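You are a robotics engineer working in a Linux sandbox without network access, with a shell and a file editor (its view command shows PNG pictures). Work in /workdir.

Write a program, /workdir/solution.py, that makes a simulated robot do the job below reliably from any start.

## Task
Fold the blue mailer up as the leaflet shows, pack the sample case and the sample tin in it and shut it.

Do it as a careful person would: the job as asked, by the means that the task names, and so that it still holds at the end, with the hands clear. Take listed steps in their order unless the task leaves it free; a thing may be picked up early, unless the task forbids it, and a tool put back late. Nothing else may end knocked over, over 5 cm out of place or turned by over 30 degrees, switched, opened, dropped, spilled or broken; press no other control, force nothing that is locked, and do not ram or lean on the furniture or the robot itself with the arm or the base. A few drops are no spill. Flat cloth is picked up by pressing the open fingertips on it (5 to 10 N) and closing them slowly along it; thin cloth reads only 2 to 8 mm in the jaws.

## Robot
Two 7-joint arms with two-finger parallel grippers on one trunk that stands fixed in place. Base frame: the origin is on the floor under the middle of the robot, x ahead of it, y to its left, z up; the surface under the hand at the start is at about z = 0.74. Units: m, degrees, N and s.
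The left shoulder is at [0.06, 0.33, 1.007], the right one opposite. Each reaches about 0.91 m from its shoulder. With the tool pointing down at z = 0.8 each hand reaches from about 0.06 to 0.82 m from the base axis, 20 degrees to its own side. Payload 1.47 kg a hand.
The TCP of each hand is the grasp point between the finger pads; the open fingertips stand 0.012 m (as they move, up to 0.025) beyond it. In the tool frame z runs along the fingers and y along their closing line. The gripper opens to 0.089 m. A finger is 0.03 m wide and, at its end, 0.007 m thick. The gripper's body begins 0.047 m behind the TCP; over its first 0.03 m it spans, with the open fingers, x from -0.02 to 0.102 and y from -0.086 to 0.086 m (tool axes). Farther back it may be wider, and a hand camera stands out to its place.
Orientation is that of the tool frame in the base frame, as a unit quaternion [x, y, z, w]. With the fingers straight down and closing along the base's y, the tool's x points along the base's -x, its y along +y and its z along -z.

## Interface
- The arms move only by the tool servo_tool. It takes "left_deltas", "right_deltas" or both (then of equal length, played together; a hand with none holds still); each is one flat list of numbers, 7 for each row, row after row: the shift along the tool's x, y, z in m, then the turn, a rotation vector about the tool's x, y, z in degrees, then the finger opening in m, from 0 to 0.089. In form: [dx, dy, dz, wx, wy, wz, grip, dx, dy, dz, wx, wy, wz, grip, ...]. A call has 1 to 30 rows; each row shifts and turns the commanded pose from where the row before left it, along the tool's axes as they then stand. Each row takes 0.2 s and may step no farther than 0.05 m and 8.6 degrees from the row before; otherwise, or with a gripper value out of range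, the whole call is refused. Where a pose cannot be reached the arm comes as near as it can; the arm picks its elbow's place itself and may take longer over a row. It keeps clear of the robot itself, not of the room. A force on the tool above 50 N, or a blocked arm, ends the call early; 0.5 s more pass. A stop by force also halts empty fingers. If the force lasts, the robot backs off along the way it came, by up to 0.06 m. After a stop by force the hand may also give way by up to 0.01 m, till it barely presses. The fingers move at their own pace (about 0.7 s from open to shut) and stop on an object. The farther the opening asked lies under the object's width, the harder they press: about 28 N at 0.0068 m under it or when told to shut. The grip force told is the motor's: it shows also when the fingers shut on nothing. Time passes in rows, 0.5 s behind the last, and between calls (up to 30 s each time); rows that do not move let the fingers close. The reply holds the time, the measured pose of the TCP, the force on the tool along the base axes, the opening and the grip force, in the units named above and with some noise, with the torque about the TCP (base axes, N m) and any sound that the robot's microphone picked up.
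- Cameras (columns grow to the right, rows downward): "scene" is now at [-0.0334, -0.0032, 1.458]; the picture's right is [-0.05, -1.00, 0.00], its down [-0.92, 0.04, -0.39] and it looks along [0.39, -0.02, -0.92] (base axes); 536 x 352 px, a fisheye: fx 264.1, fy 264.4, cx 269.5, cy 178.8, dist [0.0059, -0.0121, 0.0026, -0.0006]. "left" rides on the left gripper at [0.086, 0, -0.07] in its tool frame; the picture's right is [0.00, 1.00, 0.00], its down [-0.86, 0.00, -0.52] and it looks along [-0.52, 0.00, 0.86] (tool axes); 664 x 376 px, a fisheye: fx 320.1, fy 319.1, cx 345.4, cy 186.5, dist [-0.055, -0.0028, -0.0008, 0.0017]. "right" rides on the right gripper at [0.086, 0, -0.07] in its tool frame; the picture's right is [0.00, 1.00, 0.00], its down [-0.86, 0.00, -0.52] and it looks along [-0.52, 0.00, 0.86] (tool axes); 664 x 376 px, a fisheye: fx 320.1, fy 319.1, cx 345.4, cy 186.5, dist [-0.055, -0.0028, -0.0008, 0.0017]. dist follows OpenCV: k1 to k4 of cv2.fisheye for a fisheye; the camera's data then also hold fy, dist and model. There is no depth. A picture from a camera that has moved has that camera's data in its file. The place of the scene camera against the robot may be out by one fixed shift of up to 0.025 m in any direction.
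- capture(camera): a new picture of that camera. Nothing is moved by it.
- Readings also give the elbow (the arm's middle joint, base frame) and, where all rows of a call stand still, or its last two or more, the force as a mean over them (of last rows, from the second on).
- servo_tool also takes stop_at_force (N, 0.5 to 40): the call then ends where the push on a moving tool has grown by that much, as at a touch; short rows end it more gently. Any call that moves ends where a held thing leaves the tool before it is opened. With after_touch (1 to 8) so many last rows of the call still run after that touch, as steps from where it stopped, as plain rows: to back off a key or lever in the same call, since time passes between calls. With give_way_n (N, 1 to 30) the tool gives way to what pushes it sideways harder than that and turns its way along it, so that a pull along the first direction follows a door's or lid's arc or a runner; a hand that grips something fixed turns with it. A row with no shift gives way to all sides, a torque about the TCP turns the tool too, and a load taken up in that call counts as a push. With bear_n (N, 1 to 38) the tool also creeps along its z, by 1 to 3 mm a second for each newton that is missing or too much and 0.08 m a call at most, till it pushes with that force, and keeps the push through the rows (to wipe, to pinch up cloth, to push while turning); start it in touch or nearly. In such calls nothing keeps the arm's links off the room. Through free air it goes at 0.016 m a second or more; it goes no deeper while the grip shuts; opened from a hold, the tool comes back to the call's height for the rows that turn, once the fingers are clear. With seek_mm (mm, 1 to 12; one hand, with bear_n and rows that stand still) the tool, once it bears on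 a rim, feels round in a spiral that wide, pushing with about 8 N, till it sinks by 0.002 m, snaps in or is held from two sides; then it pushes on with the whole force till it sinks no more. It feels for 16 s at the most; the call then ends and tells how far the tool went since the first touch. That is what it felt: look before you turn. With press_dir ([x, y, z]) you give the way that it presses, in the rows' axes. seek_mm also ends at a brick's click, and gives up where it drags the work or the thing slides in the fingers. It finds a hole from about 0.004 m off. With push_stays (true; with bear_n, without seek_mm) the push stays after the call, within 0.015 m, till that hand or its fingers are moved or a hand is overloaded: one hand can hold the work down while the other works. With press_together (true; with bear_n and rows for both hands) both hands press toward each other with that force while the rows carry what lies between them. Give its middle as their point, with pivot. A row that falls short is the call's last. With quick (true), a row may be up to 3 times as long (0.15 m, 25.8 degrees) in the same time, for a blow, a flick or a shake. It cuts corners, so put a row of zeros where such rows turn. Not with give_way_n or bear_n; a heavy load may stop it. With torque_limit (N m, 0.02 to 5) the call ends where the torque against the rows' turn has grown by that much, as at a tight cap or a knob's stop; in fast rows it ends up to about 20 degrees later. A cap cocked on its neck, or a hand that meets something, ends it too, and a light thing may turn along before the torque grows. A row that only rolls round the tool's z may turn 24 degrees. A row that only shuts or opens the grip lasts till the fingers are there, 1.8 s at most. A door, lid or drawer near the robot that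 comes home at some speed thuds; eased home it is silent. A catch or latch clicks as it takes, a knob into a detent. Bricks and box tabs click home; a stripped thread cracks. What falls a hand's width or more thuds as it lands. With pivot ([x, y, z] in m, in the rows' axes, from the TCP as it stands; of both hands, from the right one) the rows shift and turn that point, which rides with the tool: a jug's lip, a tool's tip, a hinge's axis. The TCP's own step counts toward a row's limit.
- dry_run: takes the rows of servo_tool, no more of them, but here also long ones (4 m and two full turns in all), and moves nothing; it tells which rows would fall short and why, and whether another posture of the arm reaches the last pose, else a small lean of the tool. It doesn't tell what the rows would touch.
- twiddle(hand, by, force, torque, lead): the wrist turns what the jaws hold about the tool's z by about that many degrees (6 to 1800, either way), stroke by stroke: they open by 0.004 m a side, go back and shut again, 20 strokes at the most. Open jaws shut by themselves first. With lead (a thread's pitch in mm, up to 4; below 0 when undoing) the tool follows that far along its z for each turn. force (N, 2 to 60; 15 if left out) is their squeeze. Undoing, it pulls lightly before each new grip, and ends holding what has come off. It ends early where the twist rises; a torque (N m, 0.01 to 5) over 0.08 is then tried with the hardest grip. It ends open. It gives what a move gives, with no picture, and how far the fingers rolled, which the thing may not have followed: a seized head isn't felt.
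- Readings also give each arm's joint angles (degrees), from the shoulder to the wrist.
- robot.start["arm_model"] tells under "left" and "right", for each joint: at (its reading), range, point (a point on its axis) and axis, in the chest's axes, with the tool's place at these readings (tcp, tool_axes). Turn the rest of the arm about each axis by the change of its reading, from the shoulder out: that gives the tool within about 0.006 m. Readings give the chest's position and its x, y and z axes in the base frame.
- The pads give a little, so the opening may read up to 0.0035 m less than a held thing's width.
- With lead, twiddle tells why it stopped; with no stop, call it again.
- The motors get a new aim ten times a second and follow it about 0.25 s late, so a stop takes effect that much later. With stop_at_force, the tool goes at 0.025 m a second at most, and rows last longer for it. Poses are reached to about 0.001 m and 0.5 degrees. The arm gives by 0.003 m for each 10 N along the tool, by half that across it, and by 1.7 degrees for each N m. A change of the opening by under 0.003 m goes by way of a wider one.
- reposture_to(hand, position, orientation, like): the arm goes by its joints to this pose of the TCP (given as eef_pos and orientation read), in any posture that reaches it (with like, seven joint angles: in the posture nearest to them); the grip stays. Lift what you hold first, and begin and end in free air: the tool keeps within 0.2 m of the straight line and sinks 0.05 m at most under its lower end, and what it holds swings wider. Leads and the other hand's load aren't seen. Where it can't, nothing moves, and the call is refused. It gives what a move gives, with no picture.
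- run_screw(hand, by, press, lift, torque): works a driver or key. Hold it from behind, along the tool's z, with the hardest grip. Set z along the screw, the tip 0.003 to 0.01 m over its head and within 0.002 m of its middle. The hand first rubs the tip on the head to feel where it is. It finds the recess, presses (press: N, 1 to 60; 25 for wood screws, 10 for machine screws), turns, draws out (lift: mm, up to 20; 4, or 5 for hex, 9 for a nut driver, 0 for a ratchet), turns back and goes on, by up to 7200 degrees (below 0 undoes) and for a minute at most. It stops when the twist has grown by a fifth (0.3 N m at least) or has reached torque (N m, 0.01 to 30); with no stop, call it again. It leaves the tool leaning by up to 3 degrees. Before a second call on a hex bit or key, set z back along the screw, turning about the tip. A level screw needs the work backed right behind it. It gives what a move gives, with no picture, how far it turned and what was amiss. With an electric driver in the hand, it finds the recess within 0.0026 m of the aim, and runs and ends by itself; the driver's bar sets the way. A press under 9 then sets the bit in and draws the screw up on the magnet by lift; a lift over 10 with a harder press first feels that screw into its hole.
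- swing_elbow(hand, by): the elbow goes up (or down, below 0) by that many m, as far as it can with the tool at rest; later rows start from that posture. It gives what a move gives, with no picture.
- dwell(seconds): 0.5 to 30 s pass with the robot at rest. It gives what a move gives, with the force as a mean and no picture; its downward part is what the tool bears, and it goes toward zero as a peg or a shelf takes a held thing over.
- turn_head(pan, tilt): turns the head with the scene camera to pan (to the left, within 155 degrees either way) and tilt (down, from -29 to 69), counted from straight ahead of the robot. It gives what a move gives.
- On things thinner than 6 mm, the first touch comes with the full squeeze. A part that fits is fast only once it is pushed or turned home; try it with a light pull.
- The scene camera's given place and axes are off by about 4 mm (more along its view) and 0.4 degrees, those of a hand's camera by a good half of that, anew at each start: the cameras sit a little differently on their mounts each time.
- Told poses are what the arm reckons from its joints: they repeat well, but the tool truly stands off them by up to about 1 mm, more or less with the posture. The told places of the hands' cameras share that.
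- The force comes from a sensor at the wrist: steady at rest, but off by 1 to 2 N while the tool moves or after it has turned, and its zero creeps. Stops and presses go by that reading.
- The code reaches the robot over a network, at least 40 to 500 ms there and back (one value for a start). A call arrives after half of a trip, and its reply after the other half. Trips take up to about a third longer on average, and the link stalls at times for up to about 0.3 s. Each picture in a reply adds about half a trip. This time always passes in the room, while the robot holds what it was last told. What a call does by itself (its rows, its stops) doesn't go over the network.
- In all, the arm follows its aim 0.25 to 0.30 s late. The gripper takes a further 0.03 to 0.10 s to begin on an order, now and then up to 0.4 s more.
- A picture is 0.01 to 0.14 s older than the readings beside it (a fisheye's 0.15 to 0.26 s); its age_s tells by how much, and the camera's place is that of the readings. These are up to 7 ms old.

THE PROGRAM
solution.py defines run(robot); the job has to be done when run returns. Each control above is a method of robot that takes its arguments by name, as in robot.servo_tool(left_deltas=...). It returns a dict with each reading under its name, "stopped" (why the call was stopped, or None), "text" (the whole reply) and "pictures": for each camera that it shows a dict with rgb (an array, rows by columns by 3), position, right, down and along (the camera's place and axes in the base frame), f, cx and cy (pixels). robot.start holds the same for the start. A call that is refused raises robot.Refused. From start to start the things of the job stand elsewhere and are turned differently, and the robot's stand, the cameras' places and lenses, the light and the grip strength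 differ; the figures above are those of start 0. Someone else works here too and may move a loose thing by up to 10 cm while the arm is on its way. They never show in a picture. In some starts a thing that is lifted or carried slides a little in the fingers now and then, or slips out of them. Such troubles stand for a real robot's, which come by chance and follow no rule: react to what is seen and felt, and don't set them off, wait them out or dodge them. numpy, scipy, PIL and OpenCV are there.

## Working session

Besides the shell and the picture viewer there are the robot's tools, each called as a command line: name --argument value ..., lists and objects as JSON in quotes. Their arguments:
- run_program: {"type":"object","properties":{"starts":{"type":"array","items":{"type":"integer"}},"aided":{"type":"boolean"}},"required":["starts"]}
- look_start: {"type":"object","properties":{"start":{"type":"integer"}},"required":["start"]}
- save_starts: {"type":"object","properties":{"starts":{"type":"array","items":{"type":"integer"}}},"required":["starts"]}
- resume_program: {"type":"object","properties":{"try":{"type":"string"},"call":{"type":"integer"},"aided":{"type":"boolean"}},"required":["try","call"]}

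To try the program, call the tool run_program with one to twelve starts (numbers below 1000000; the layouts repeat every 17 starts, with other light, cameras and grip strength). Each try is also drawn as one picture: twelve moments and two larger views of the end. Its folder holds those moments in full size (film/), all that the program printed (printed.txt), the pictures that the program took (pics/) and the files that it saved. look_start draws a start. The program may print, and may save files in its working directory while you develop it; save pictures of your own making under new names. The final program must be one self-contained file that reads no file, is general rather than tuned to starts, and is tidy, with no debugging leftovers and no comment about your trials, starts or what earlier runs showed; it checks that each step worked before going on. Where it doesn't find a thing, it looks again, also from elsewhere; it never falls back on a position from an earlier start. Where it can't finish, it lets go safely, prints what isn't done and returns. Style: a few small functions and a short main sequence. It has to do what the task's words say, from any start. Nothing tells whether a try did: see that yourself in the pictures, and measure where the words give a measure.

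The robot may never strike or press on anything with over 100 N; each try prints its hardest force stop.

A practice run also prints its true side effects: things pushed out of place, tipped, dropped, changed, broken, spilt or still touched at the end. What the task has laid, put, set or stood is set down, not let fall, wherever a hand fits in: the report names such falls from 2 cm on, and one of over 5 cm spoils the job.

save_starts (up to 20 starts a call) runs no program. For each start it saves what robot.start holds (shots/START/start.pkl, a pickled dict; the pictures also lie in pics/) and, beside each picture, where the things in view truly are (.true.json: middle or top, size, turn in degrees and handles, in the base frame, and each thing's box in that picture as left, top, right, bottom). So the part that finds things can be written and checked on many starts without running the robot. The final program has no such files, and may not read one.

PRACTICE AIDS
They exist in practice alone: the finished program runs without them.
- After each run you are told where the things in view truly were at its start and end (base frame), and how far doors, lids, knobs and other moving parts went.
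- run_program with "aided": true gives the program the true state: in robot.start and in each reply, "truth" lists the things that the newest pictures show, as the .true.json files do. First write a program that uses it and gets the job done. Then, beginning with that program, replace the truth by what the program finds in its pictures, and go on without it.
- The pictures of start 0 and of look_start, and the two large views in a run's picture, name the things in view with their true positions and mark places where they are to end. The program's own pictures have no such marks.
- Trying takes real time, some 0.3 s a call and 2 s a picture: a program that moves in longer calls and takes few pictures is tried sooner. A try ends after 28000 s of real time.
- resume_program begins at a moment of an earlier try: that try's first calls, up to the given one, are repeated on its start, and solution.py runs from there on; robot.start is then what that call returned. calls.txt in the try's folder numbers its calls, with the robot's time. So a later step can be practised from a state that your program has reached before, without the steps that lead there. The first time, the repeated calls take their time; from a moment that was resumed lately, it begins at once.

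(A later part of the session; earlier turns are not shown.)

```bash
cd /workdir && ls && cat p/motion.py
```

```text
build.sh
kin.py
lg.sh
mk.sh
mock.py
mont.py
p
pics
runs
shots
solution.py
src
start0
tools.py
v
"""Fold the blue mailer, pack the sample case and the sample tin in it and shut it.

Lengths are in mm and angles in degrees. In the room's frame u points to the robot's right, v ahead and z up from
the table. The mailer's frame lies in the middle of its base, with v toward the lid.
"""
import re

import cv2
import numpy as np
from scipy import ndimage
from scipy.optimize import least_squares
from scipy.spatial.transform import Rotation as Rot

HANDS = ("left", "right")
OTHER = {"left": "right", "right": "left"}
SIGN = {"left": -1, "right": 1}
U, V, UP = np.eye(3)
ROOM_AXES = np.array([[0.0, 1, 0], [-1, 0, 0], [0, 0, 1]])
ROOM_ORIGIN = np.array([0, 0, 0.74])
SHOULDER = np.array([330.0, 60, 267])
WIDE = 89


class Failed(Exception):
    """A step could not be finished."""


# ---------------------------------------------------------------- geometry

def sind(a):
    return np.sin(np.radians(a))


def cosd(a):
    return np.cos(np.radians(a))


def wrap(a, period=360):
    return (a + period / 2) % period - period / 2


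def heading(v):
    return np.degrees(np.arctan2(v[1], v[0]))


def toward(a):
    return np.array([cosd(a), sind(a), 0])


def unit(v):
    return np.asarray(v, float) / np.linalg.norm(v)


def turn(axis, angle):
    return cv2.Rodrigues(unit(axis) * np.radians(angle))[0]


def lean(side, angle, camera):
    """Tool axes of a hand that leans toward `side` by `angle`, its camera toward `camera`."""
    z = -unit(side) * sind(angle) - UP * cosd(angle)
    x = unit(camera - (camera @ z) * z)
    return np.column_stack([x, np.cross(z, x), z])


def upright(camera):
    return lean(U, 0, camera)


def tip_length(opening):
    """How far the fingertips stand beyond the TCP."""
    return np.sqrt(55 ** 2 - (opening / 2 - 9) ** 2) - 30


def own(hand, tip, axes, opening):
    """Mirror a pose for the left hand: in a hand's own terms +u is always its own side."""
    flip = np.diag([SIGN[hand], 1, 1])
    return flip @ tip, flip @ axes @ np.diag([1, SIGN[hand], 1]), opening


def pad_at(point, axes, opening):
    """Pose with the tip of the lower finger's pad at `point`."""
    return point + axes[:, 1] * np.sign(axes[2, 1]) * opening / 2, axes, opening


def touch(point, normal, axes):
    """Pose in which the shut fingers just touch a surface at `point`."""
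    x, y, z = normal @ axes
    return point + normal * (15 * abs(x) + max(6.5 * abs(y), 13 * abs(y) + 10 * z)), axes, 0


def on_flap(hinge, flat, folded, radius, angle, axes, gap=0):
    """Pose with the shut fingers on the outside of a flap that has turned from `flat` toward `folded`."""
    normal = flat * sind(angle) - folded * cosd(angle)
    return touch(hinge + radius * (flat * cosd(angle) + folded * sind(angle)) + (1.5 + gap) * normal, normal, axes)


# ---------------------------------------------------------------- moving the hands

class Arms:
    """Moves the hands through poses (fingertip, tool axes, opening), given in their own terms in the work frame."""

    def __init__(self, robot):
        self.robot = robot
        self.read = dict(robot.start)
        self.aim = {h: (*self.measured(h), min(WIDE, max(0, self.opening(h)))) for h in HANDS}
        self.work_at((0, 0, 0))

    def work_at(self, place):
        """Put the work frame at a place (u, v, turn) in the room."""
        self.place = np.array(place, float)
        self.origin = ROOM_ORIGIN + ROOM_AXES[:, :2] @ self.place[:2] / 1000
        self.axes = ROOM_AXES @ turn(UP, place[2])

    def call(self, name, **arguments):
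        self.read.update(getattr(self.robot, name)(**arguments))
        return self.read

    def measured(self, hand):
        return np.array(self.read[hand + "_eef_pos"]), Rot.from_quat(self.read[hand + "_orientation"]).as_matrix()

    def opening(self, hand):
        return self.read[hand + "_opening"] * 1000

    def force(self, hand):
        return self.axes.T @ self.read[hand + "_force"] * [SIGN[hand], 1, 1]

    def to_base(self, hand, pose):
        tip, axes, opening = own(hand, *pose)
        return self.origin + self.axes @ (tip - axes[:, 2] * tip_length(opening)) / 1000, self.axes @ axes, opening

    def from_base(self, hand, tcp, axes, opening):
        tip = (tcp - self.origin) * 1000 + axes[:, 2] * tip_length(opening)
        return own(hand, self.axes.T @ tip, self.axes.T @ axes, opening)

    def pose(self, hand):
        """The commanded pose."""
        return self.from_base(hand, *self.aim[hand])

    def tip(self, hand):
        """The measured fingertip."""
        return self.from_base(hand, *self.measured(hand), self.opening(hand))[0]

    def attitude(self, hand, tip, axes):
        """Lean (two numbers) and roll of the tool, the roll unwrapped round the middle of the wrist's range."""
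        across = np.cross(-UP, axes[:, 2]) + 1e-12
        angle = np.degrees(np.arctan2(np.linalg.norm(across), -axes[2, 2]))
        u, v, yaw = self.place * [SIGN[hand], 1, SIGN[hand]]
        away = heading(turn(UP, yaw) @ tip + [u, v, 0] - SHOULDER) - yaw
        return np.array([*unit(across)[:2] * angle, away + wrap(heading(turn(across, -angle) @ axes[:, 0]) - away)])

    def plan(self, hand, way, step):
        """Cut a way into rows. A waypoint is a whole pose (a tuple) or only a new fingertip."""
        last, rows = self.pose(hand), []
        for point in way:
            pose = point if isinstance(point, tuple) else (point, *last[1:])
            a, b = (np.r_[p[0], self.attitude(hand, *p[:2]), p[2]] for p in (last, pose))
            need = np.linalg.norm((b - a)[:3]) / step, np.linalg.norm((b - a)[3:6]) / 6.8, abs(b - a)[6] / 23, 1
            for c in np.linspace(a, b, int(np.ceil(max(need))) + 1)[1:]:
                axes = Rot.from_rotvec([c[3], c[4], 0], degrees=True).as_matrix() @ upright(toward(c[5]))
                rows.append(self.to_base(hand, (c[:3], axes, c[6])))
            last = pose
        return rows

    def deltas(self, hand, rows):
        out = []
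        for (p, r, _), (q, s, opening) in zip([self.aim[hand]] + rows, rows):
            out += [*r.T @ (q - p), *Rot.from_matrix(r.T @ s).as_rotvec(degrees=True), np.clip(opening, 0, WIDE) / 1000]
        return [float(x) for x in out]

    def play(self, plans, **options):
        """Send the rows. Returns why they were cut short, or None."""
        count = max(map(len, plans.values()))
        plans = {h: rows + rows[-1:] * (count - len(rows)) for h, rows in plans.items()}
        while any(plans.values()):
            rows = {h + "_deltas": self.deltas(h, rows[:30]) for h, rows in plans.items()}
            stopped = self.call("servo_tool", **rows, **options)["stopped"]
            astray = stopped or "out of reach" in self.read["text"]
            if stopped:
                self.wait(0.5)
            for h, rows in plans.items():
                self.aim[h] = (*self.measured(h), rows[:30][-1][2]) if astray else rows[:30][-1]
            if stopped and "held thing" not in stopped:
                return stopped
            for h, rows in plans.items():
                rest = rows[int(re.search(r"row (\d+)", stopped)[1]) - 1 if stopped else 30:]
                plans[h] = self.plan(h, [self.from_base(h, *rest[0])], 20) + rest[1:] if stopped else rest
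        return None

    def go(self, hand, *way, step=40, **options):
        return self.play({hand: self.plan(hand, way, step)}, **options)

    def go_each(self, ways, step=40, **options):
        return self.play({h: self.plan(h, way, step) for h, way in ways.items()}, **options)

    def go_both(self, *way, step=40, **options):
        return self.go_each({h: way for h in HANDS}, step, **options)

    def wait(self, seconds):
        self.call("dwell", seconds=seconds)

    def insist(self, hand, limit=26):
        """Make up for the arm's give, so that a loaded fingertip gets as low as it was sent."""
        goal = self.pose(hand)[0][2]
        for _ in range(4):
            lag = self.tip(hand)[2] - goal
            if lag < 1 or np.linalg.norm(self.force(hand)) > limit:
                break
            self.go(hand, self.pose(hand)[0] - lag * UP, step=4)

    def press(self, hand, newtons=24, depth=30):
        """Lower the hand till it presses straight down with about this force. Returns whether it does."""
        floor = self.pose(hand)[0][2] - depth
        for _ in range(12):
            excess = self.force(hand) - newtons * UP
            if abs(excess[2]) < 2.5 and np.linalg.norm(excess) < 5 or self.pose(hand)[0][2] < floor:
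                break
            self.go(hand, self.pose(hand)[0] + np.clip(excess / [2.5, 2.5, 3.5], -5, 5), step=2.5)
        return self.force(hand)[2] > newtons / 2

    def forward(self, hand, joints):
        model = self.read["arm_model"][hand]
        axes, origin = np.eye(3), np.array(self.read["chest position"])
        for point, axis, angle in zip(np.array(model["point"]), model["axis"], joints - model["at"]):
            joint = turn(axis, angle)
            origin, axes = origin + axes @ (point - joint @ point), axes @ joint
        return axes @ model["tcp"] + origin, axes @ np.transpose(model["tool_axes"])

    def elbow_up(self, hand, tip, axes):
        """Go to a pose in the posture with the elbow up and the joints near the middle of their ranges."""
        tcp, axes, opening = self.to_base(hand, (tip, axes, self.aim[hand][2]))
        neutral = np.array([30.0, 20, 0, 100, 0, 50, 0])

        def miss(joints):
            p, r = self.forward(hand, joints)
            return np.r_[p - tcp, 0.3 * Rot.from_matrix(axes.T @ r).as_rotvec(),
                         1e-4 * np.radians(joints - neutral) * [3, 3, 20, 3, 10, 3, 1]]

        self.call("reposture_to", hand=hand, position=tcp.tolist(), orientation=Rot.from_matrix(axes).as_quat().tolist(),
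                  like=least_squares(miss, neutral, max_nfev=40).x.tolist())
        self.aim[hand] = (*self.measured(hand), opening)
```

```bash
cd /workdir && cat p/fold.py && cat p/dev.py && for f in m1 s2 s3 s4 s5 s6 s7; do echo "## $f"; cat p/$f.py; done; cat build.sh mk.sh lg.sh
```

```text
# ---------------------------------------------------------------- folding

def hold(arms, hand, u, v, axes, opening, over=110):
    """Pin the base to the table."""
    z = 6 + 15 * abs(axes[2, 0]) + (opening / 2 + 6.5) * abs(axes[2, 1])
    arms.go(hand, ([u, v, over], axes, opening), [u, v, z + 15])
    arms.go(hand, [u, v, z], step=8)
    arms.press(hand)


def unhold(arms, hand, rise=100):
    arms.go(hand, arms.tip(hand) + 5 * UP, arms.tip(hand) + rise * UP)


def lift_wings(arms):
    """Lift the lid's wings off the table by their edges, so that a finger fits under them."""
    def edge(r, z):
        return pad_at([82.2 + r, 180, z], lean(U, 5, V), 60)
    arms.go_both(edge(60, 60), edge(60, 8))
    arms.go_both(edge(60, -2), edge(48, -2), step=3); show(arms, 'edge')
    arms.go_both(*[edge(53 * cosd(a) - 5, 53 * sind(a) - 1) for a in range(3, 43, 3)]); show(arms, 'arc')
    arms.go_both(edge(63, 35), edge(63, 75), step=12); show(arms, 'wings')


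def raise_back_wall(arms):
    def fork(a):
        axes = lean(U, 45 + a / 8, V)
        axes = turn(axes[:, 2], -0.75 * a) @ axes
        opening = WIDE - a / 4
        return [89, 54, 1.5] + turn(U, a) @ [0, 126, 3.5] - axes[:, 1] * opening / 2, axes, opening
    scoop = lean(U, 45, V)
    arms.go("right", pad_at([143, 180, 40], scoop, WIDE), pad_at([143, 180, 5], scoop, WIDE), step=20)
    arms.go("right", fork(0), step=5); show(arms, 'scoop')
    arms.go("right", *[fork(a) for a in range(5, 106, 5)]); show(arms, 'fork')
    arms.wait(3)
    arms.go("right", *[fork(a) for a in range(95, 64, -10)], fork(65)[0] + [70, 0, 10]); show(arms, 'released')


def crease_back_wall(arms, over):
    def stick(a, gap=0):
        u, radius, side, tilt = (np.interp(a, [105, 138, 155], x) for x in ([76, 30, 30], [46, 42, 40], [25, 50, 50], [60, 32, 32]))
        return on_flap([u, 54, 1.5], V, UP, radius, a, lean(toward(side), tilt, V), gap)
    tip, axes, _ = stick(64, 8)
    arms.go("right", (tip + 115 * U, axes, 0), tip)
    arms.go("right", *[stick(a) for a in np.linspace(70, over, 19)]); show(arms, 'over', 'right')
    arms.insist("right"); show(arms, 'insist', 'right')
    arms.wait(10); show(arms, 'held', 'right')
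    arms.go("right", *[stick(a, 3) for a in range(140, 74, -8)], tip + 115 * U); show(arms, 'back wall', 'right')


def crease_front_wall(arms, over):
    axes = lean(-V, 27, U)
    def stick(a, gap=0):
        return on_flap([55, -54, 1.5], -V, UP, np.interp(a, [70, 115, 155], [47, 54, 48]), a, axes, gap)
    def edge(a, gap=-4):
        return [55, -54, 1.5] + 62 * (UP * sind(a) - V * cosd(a)) + axes @ [0, 13 + gap, 24 - a / 8], axes, 0
    arms.go("right", ([170, -60, 130], axes, 0), edge(0, 15)[0] + 110 * UP, edge(0, 15), step=30)
    arms.go("right", *[edge(a) for a in range(0, 61, 4)], step=5)
    arms.go("right", *[stick(a) for a in np.linspace(70, over, 18)]); show(arms, 'over', 'right')
    arms.insist("right"); show(arms, 'insist', 'right')
    arms.wait(8); show(arms, 'held', 'right')
    arms.go("right", *[stick(a) for a in range(140, 74, -10)], [70, -110, 100], ([200, -110, 120], lean(U, 30, V), 0)); show(arms, 'front wall', 'right')


def fold_flap_in(arms, hand, hinge, start, over):
    """Fold a flap with an upright hinge inward: one finger sweeps it round while the other backs its panel."""
    inward, axes = -np.sign(hinge[1]) * V, lean(U, 68, -U)
    def clip(a, radius=32):
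        opening = 3.5 + radius * sind(a) if a > 90 else np.interp(a, [0, 90], [0, 3.5 + radius])
        pad = hinge + (radius * cosd(a) + 7 * sind(min(a, 90))) * U + (radius * sind(a) + np.interp(a, [0, 90], [-13, 2])) * inward
        return pad - inward * opening / 2, axes, opening
    tip = hinge + 25 * U - start * inward
    arms.go(hand, (tip + [80, 0, 60], axes, 0), tip + 60 * U, tip)
    for part in np.split(np.linspace(-20, over, 21), 3):
        arms.go(hand, *[clip(a) for a in part], step=7); show(arms, 'clip', hand)
    arms.wait(5); show(arms, 'held', hand)
    arms.go(hand, clip(over)[0] + 45 * U, clip(over)[0] + [100, 0, 20], step=15); show(arms, 'flap', hand)


def lift_side(arms, hand):
    def edge(u, z, tilt=4, opening=70):
        return pad_at([u, 0, z], lean(U, tilt, V), opening)
    def scoop(a):
        return edge(93.2 + 110 * cosd(a), 110 * sind(a), 45, WIDE)
    arms.go(hand, edge(250, 70), edge(236, 8))
    arms.go(hand, edge(236, -2.5), edge(217, -2.5), step=3); show(arms, 'edge', hand)
    arms.go(hand, *[edge(153 + 64 * cosd(a), 64 * sind(a) - 2) for a in range(3, 55, 3)]); show(arms, 'arc', hand)
    arms.go(hand, edge(240, 50), edge(245, 30, 45, WIDE), edge(235, 5, 45, WIDE), step=15); show(arms, 'released', hand)
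    arms.go(hand, edge(205, 5, 45, WIDE), step=5)
    arms.go(hand, *[scoop(a) for a in range(5, 96, 5)]); show(arms, 'up', hand)
    arms.wait(3)
    arms.go(hand, *[scoop(a) for a in range(85, 44, -10)], edge(230, 110, 45, WIDE)); show(arms, 'released', hand)


def roll_side(arms, hand):
    def outer(u, z, tilt, opening):
        axes = turn(U, 20 * (1 - tilt / 70)) @ lean(U, tilt, V)
        return np.array([u, 0, z]) - axes[:, 1] * opening / 2, axes, opening
    arms.go(hand, outer(235, 120, 55, 0), outer(230, 75, 55, 0))
    arms.go(hand, outer(165, 70, 55, 0), step=12); show(arms, 'start', hand)
    arms.go(hand, *[outer(*w) for w in ((135, 80, 55, 0), (115, 65, 50, 30), (105, 52, 45, 50), (101, 50, 35, 50), (95, 50, 0, 50), (95, 35, 0, 48), (95, 26, 0, 40))], step=6); show(arms, 'roll', hand)
    arms.go(hand, *[outer(95, 26, 0, g) for g in (34, 28, 22, 16, 12, 8)]); show(arms, 'pinch', hand)
    arms.wait(3); show(arms, 'pinch', hand)
    arms.go(hand, outer(105, 26, 0, 30), outer(105, 90, 0, 30), step=20); show(arms, 'open', hand)
    axes = lean(-V, 20, V)
    arms.go(hand, ([88, 10, 92], axes, 0), [88, 10, 74], step=5)
    arms.press(hand, 28); show(arms, 'pressed', hand); arms.wait(3); show(arms, 'pressed', hand)
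    arms.go(hand, [88, 10, 100]); show(arms, 'side', hand)


def hold_side(arms, hand):
    """Pin the box down by the outer corner of a finished side wall, clear of the lid's way."""
    arms.go(hand, ([102, 0, 110], lean(U, 25, U), 0), [102, 0, 75])
    arms.go(hand, [102, 0, 65], step=5)
    arms.press(hand, 20); show(arms, 'hold side', hand)


def crease_tuck(arms, hand):
    def grip(back, ahead, opening=6, depth=5):
        axes = lean(-V, ahead, U)
        return [15, 54, 64.6] + 104.6 * (UP * cosd(back) + V * sind(back)) - depth * axes[:, 2], axes, opening
    arms.go(hand, ([170, 60, 260], upright(U), WIDE), grip(8, 0, WIDE, 85), grip(8, 0, WIDE)); show(arms, 'over tuck', hand)
    arms.go(hand, grip(8, 0)); show(arms, 'gripped', hand)
    arms.go(hand, *[grip(8 + 62 * part, 48 * part) for part in np.linspace(0, 1, 20)]); show(arms, 'bent', hand)
    arms.wait(3)
    arms.go(hand, *[grip(70 - 30 * part, 48 - 28 * part) for part in np.linspace(0, 1, 8)]); show(arms, 'eased', hand)
    arms.go(hand, grip(40, 20, 40), grip(40, 20, 40, 80)); show(arms, 'tuck', hand)


def shut_lid(arms, hand):
    hinge = np.array([0, 54, 64.6])
    def on_lid(a, gap=0):
        return on_flap(hinge, UP, -V, 88, a, lean(U, 20, U), gap)
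    def on_tuck(lid, tuck, gap=0):
        point = hinge + turn(U, lid) @ ([0, 0, 104.6] + turn(U, tuck) @ [0, 1.5 + gap, 32])
        return pad_at(point, lean(-V, 8, U), WIDE)
    arms.go(hand, ([0, 150, 240], lean(U, 20, U), 0), [0, 150, 135]); show(arms, 'behind', hand)
    arms.go(hand, on_lid(8), *[on_lid(a) for a in range(12, 69, 4)], step=8); show(arms, 'forward', hand)
    arms.wait(4)
    arms.go(hand, on_lid(50), on_lid(30), on_lid(30, 40), step=12); snap(arms, 'scene'); show(arms, 'let go', hand); refit(arms)
    arms.go(hand, on_tuck(38, 57, 40), on_tuck(38, 57, 8)); show(arms, 'over', hand)
    for w in ((38, 57), (44, 80), (50, 100), (54, 112), (62, 113), (69, 112)):
        arms.go(hand, on_tuck(*w), step=3); show(arms, 'tuck', hand)
    snap(arms, hand)
    arms.go(hand, on_tuck(69, 112, 18), on_tuck(69, 112, 18)[0] + 70 * UP, step=8); show(arms, 'let go', hand)
    arms.go(hand, on_lid(60, 25), on_lid(60)); show(arms, 'over', hand)
    for a in (75, 85, 91):
        arms.go(hand, on_lid(a), step=3); show(arms, 'down', hand)
    arms.wait(8)
    arms.go(hand, on_lid(90, 80), step=10); snap(arms, hand); show(arms, 'shut', hand)


def aside(arms, *hands):
    """Take hands up and out of the way, and set their arms to an easy posture."""
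    place = arms.place
    arms.work_at((0, 0, 0))
    rest = ([370, 440, 240], upright(V), 30)
    arms.go_each({h: [np.maximum(arms.pose(h)[0], [-999, 0, 150]), rest] for h in hands})
    for h in hands:
        arms.elbow_up(h, *rest[:2])
    arms.work_at(place)


GRIPS = [(((154.5, 60.5), 37), ((-154.5, -60.5), -143)),
         (((154.5, -60.5), -37), ((-154.5, 60.5), 143)),
         (((94, 222), 45), ((-154.5, -60.5), -135)),
         (((-94, 222), 135), ((154.5, -60.5), -45)),
         (((35, 284.5), 90), ((35, -123), -90))]


FLAP_ENDS = (((239, 0), 0), ((-239, 0), 180))


def carry(arms, grip, goal):
    start = arms.place
    change = np.array([*goal[:2] - start[:2], wrap(goal[2] - start[2])])
    ends = dict(zip(HANDS, sorted(grip, key=lambda end: turn(UP, start[2] + change[2] / 2)[0, :2] @ end[0])))
    def pose(hand, part, gap, z):
        point, outward = ends[hand]
        u, v, yaw = start + part * change
        camera = np.sign(toward(start[2] + change[2] / 2) @ [-0.4 * SIGN[hand], 1, 0]) * toward(yaw)
        return own(hand, turn(UP, yaw) @ ([*point, z] + gap * toward(outward)) + [u, v, 0], upright(camera), 0)
    def move(*way, step=40):
        arms.go_each({h: [pose(h, *w) for w in way] for h in HANDS}, step)
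    arms.work_at((0, 0, 0))
    move((0, 16, 60), (0, 16, 8))
    move((0, 16, -1.5), (0, -3, -1.5), step=4); show(arms, 'gripped')
    move(*[(part, -3, -1.5) for part in np.linspace(0, 1, 20)]); show(arms, 'carried')
    move((1, 6, -1.5), (1, 6, 8), step=5)
    move((1, 6, 60))


def home(arms):
    arms.work_at((0, 0, 0))
    arms.go_both([400, 420, 300])
    for h in HANDS:
        arms.elbow_up(h, [400, 380, 230], upright(V))


ITEMS = {"case": ("right", 45), "tin": ("left", 52)}


def shift_item(arms, name, at, camera, to, to_camera):
    hand, width = ITEMS[name]
    arms.go(hand, ([*at, 130], upright(toward(camera)), width + 26), [*at, 30])
    arms.go(hand, [*at, 4], step=8)
    arms.go(hand, *[([*at, 4], upright(toward(camera)), width - 8)] * 5); show(arms, 'grasp', hand)
    arms.go(hand, [*at, 110], ([*to, 110], upright(toward(to_camera)), width - 8), [*to, 20], step=20)
    arms.go(hand, [*to, -2], step=2, stop_at_force=4); show(arms, 'down', hand)
    tip, axes, _ = arms.pose(hand)
    arms.go(hand, *[(tip, axes, width + 6)] * 3, tip + 140 * UP, step=20); show(arms, 'put', hand)


# ---------------------------------------------------------------- DEV
import pickle, os
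np.set_printoptions(precision=1, suppress=True, linewidth=200)
def print(*a, **k):
    with open('log.txt', 'a') as f:
        f.write(' '.join(str(x) for x in a) + '\n')
_call = Arms.call
NCALL = [0]; HALT = True
def _logged(self, name, **k):
    r = _call(self, name, **k); NCALL[0] += 1
    if r.get('stopped') and name not in ('capture',): 
        print('   !', r['stopped'][:150])
        if 'passed its limit' in r['stopped'] and HALT: raise Failed('force')
    for l in r['text'].split('\n'):
        if l.split(':')[0] not in r and 'allow a turn' not in l and l != 'taken' or l.startswith('sound'): print('   |', l[:200])
    for h in HANDS:
        q = np.array(r[h + '_joint angles'])
        if h + '_deltas' in k and np.minimum(q - [-175, -116, -175, -3, -175, -95, -175], [175, 118, 175, 181, 175, 178, 175] - q).min() < 10: print('   JOINTS', NCALL[0], h, q.round())
    for key in list(r):
        if not key.startswith(('left', 'right', 'chest', 'head', 'stop')) and key not in ('clock', 'text', 'stopped', 'pictures', 'truth', 'arm_model', 'taken'): print('   >', key, str(r.pop(key))[:100])
    return r
Arms.call = _logged
def truth(a): return {t['name'].replace('blue mailer ', ''): t for t in a.read.get('truth', [])}
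def true_place(a):
    T = truth(a); m = T['blue mailer']; A = [(0, 0)]; B = [m['centre'][:2]]
    for n, uv in {'front wall': (0, -54), 'back wall': (0, 54), 'right outer wall': (93.2, 0), 'left outer wall': (-93.2, 0), 'lid': (0, 117.1), 'tuck flap': (0, 221.7),
                  'right wall top': (156.3, 0), 'left wall top': (-156.3, 0), 'right inner wall': (163.2, 0), 'left inner wall': (-163.2, 0)}.items():
        if n in T and T[n]['pivot'][2] < 0.7445: A.append(uv); B.append(T[n]['pivot'][:2])
    A = np.array(A) @ [1, 1j] / 1000; B = np.array(B) @ [1, 1j]
    t = np.angle(np.sum((B - B.mean()) * np.conj(A - A.mean())) + 0.003 * np.exp(1j * np.radians(m['yaw'])))
    o = B.mean() - A.mean() * np.exp(1j * t)
    return np.array([-o.imag * 1000, o.real * 1000, wrap(np.degrees(t) + 90)])
SEEN = {}
def show(a, label, hands=HANDS):
    T = truth(a); f = lambda v: ','.join('%.0f' % x for x in v).replace('-0', '0'); s = ''
    for n in sorted(T):
        if 'now' in T[n] and abs(T[n]['now'] - SEEN.get(n, 0)) > 1.5:
            SEEN[n] = T[n]['now']; s += ' %s=%.0f' % (''.join(w[0] for w in n.split()), SEEN[n])
    if 'blue mailer' in T: s = f(true_place(a) - a.place) + (' tilt%d' % T['blue mailer']['tilt'] if T['blue mailer']['tilt'] else '') + s
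    print(label, '#%d t%.0f' % (NCALL[0], a.read['clock']), *['%s %s F%s g%.0f' % (h[0].upper(), f(a.tip(h)), f(a.force(h)), a.opening(h)) for h in ([hands] if isinstance(hands, str) else hands) if a.tip(h)[2] < 200], '|', s)
def snap(a, *cams):
    for c in cams: a.call('capture', camera=c)
def refit(a): a.work_at(true_place(a))
def true_item(a, name):
    hand = ITEMS[name][0]; t = truth(a)['sample ' + name]
    p = a.axes.T @ (np.array(t['centre']) - a.origin) * 1000 * [SIGN[hand], 1, 1]
    return p[:2], (90 + wrap(t['yaw'] - a.place[2], 180) if name == 'case' else 90)
## m1
def run(robot):
    arms = Arms(robot); arms.call('turn_head', pan=0, tilt=52)
    home(arms); snap(arms, 'scene'); refit(arms)
    carry(arms, GRIPS[0], np.array([0, GOALV, 0.])); refit(arms)
    lift_wings(arms); refit(arms)
    arms.go('right', pad_at([190, 180, 60], lean(U, 45, V), WIDE))
    hold(arms, 'left', 0, -28, lean(-V, 18, -V), 50); refit(arms)
    raise_back_wall(arms)
## s2
def run(robot):
    arms = Arms(robot); snap(arms, 'scene'); refit(arms); show(arms, 'start')
    crease_back_wall(arms, 157)
    unhold(arms, 'left', 15); refit(arms)
    hold(arms, 'left', 45, 27, lean(-V, 8, -V), 50, 20); refit(arms)
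    crease_front_wall(arms, 153)
## s3
def run(robot):
    arms = Arms(robot); snap(arms, 'scene'); refit(arms); show(arms, 'start')
    unhold(arms, 'left'); aside(arms, *HANDS); snap(arms, 'scene'); refit(arms)
    for n, (p, c) in [(n, true_item(arms, n)) for n in ITEMS]: shift_item(arms, n, p, c, (470, 0), 90)
    carry(arms, FLAP_ENDS, np.array([0, max(530, arms.place[1]), 0.])); refit(arms)
    aside(arms, 'left')
    hold(arms, 'left', 62, 0, upright(-V), 20, 130); refit(arms)
    for v in (-54, 54): fold_flap_in(arms, 'right', np.array([90, v, 24]), 50, 157); refit(arms)
    aside(arms, 'right'); unhold(arms, 'left'); aside(arms, 'left'); snap(arms, 'scene'); refit(arms); show(arms, 'RESUME')
    hold(arms, 'right', 55, 0, upright(-V), 20, 130); refit(arms)
    for v in (-54, 54): fold_flap_in(arms, 'left', np.array([90, v, 24]), 50, 157); refit(arms)
    lift_side(arms, 'left')
    aside(arms, 'left'); unhold(arms, 'right'); aside(arms, 'right'); snap(arms, 'scene'); refit(arms); show(arms, 'RESUME')
## s4
def run(robot):
    arms = Arms(robot); snap(arms, 'scene'); refit(arms); show(arms, 'start')
    hold(arms, 'left', 62, 0, upright(-V), 20, 150); refit(arms)
    lift_side(arms, 'right'); refit(arms)
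    roll_side(arms, 'right')
    aside(arms, 'right'); unhold(arms, 'left', 150); aside(arms, 'left'); snap(arms, 'scene'); refit(arms); show(arms, 'RESUME')
    hold_side(arms, 'right'); refit(arms)
    roll_side(arms, 'left'); aside(arms, 'left'); snap(arms, 'scene'); refit(arms); show(arms, 'RESUME')
## s5
def run(robot):
    arms = Arms(robot); snap(arms, 'scene'); refit(arms); show(arms, 'start')
    fold_flap_in(arms, 'left', np.array([82.2, 54, 125]), 80, 158)
    aside(arms, 'left'); unhold(arms, 'right'); aside(arms, 'right'); snap(arms, 'scene'); refit(arms); show(arms, 'RESUME')
    hold_side(arms, 'left'); refit(arms)
    fold_flap_in(arms, 'right', np.array([82.2, 54, 125]), 80, 158); snap(arms, 'scene'); refit(arms); show(arms, 'RESUME')
    crease_tuck(arms, 'right'); snap(arms, 'scene'); refit(arms); show(arms, 'RESUME')
## s6
def run(robot):
    arms = Arms(robot); snap(arms, 'scene'); refit(arms); show(arms, 'start')
    unhold(arms, 'left'); aside(arms, *HANDS); snap(arms, 'scene'); refit(arms)
    shift_item(arms, 'case', *true_item(arms, 'case'), (31, 4), -90); aside(arms, 'right'); snap(arms, 'scene'); refit(arms)
    shift_item(arms, 'tin', *true_item(arms, 'tin'), (36, 2), -135); aside(arms, 'left'); snap(arms, 'scene'); refit(arms); show(arms, 'RESUME')
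## s7
def run(robot):
    arms = Arms(robot); snap(arms, 'scene'); refit(arms); show(arms, 'start')
    hold_side(arms, 'left'); refit(arms)
    shut_lid(arms, 'right')
    unhold(arms, 'left'); aside(arms, *HANDS); arms.wait(20); snap(arms, 'scene'); show(arms, 'end')
#!/bin/bash
# build.sh main [mock starts]
cd /workdir; m=$1; shift
cat p/motion.py $(ls p/see.py 2>/dev/null) p/fold.py p/dev.py p/$m.py > solution.py
[ $# -gt 0 ] && timeout 550 python3 mock.py "$@" 2>&1 | cut -c1-170 | tail -25
exit 0
#!/bin/bash
# mock m1 followed by the bodies of the given mains at near and far tables
cd /workdir
for v in 365 560; do (echo "GOALV=$v"; cat p/m1.py; for m in "$@"; do tail -n +3 p/$m.py; done) > p/mm.py; ./build.sh mm 11 | grep -v "crease_front_wall.*table -" | sed 's/ go.*_logged:[0-9]*//'; done
#!/bin/bash
# print logs of the newest run
cd /workdir/runs; n=${1:-$(ls | tail -1 | cut -c1-3)}
for d in ${n}_*; do echo "== $d"; cat $d/log.txt | cut -c1-200; done
```

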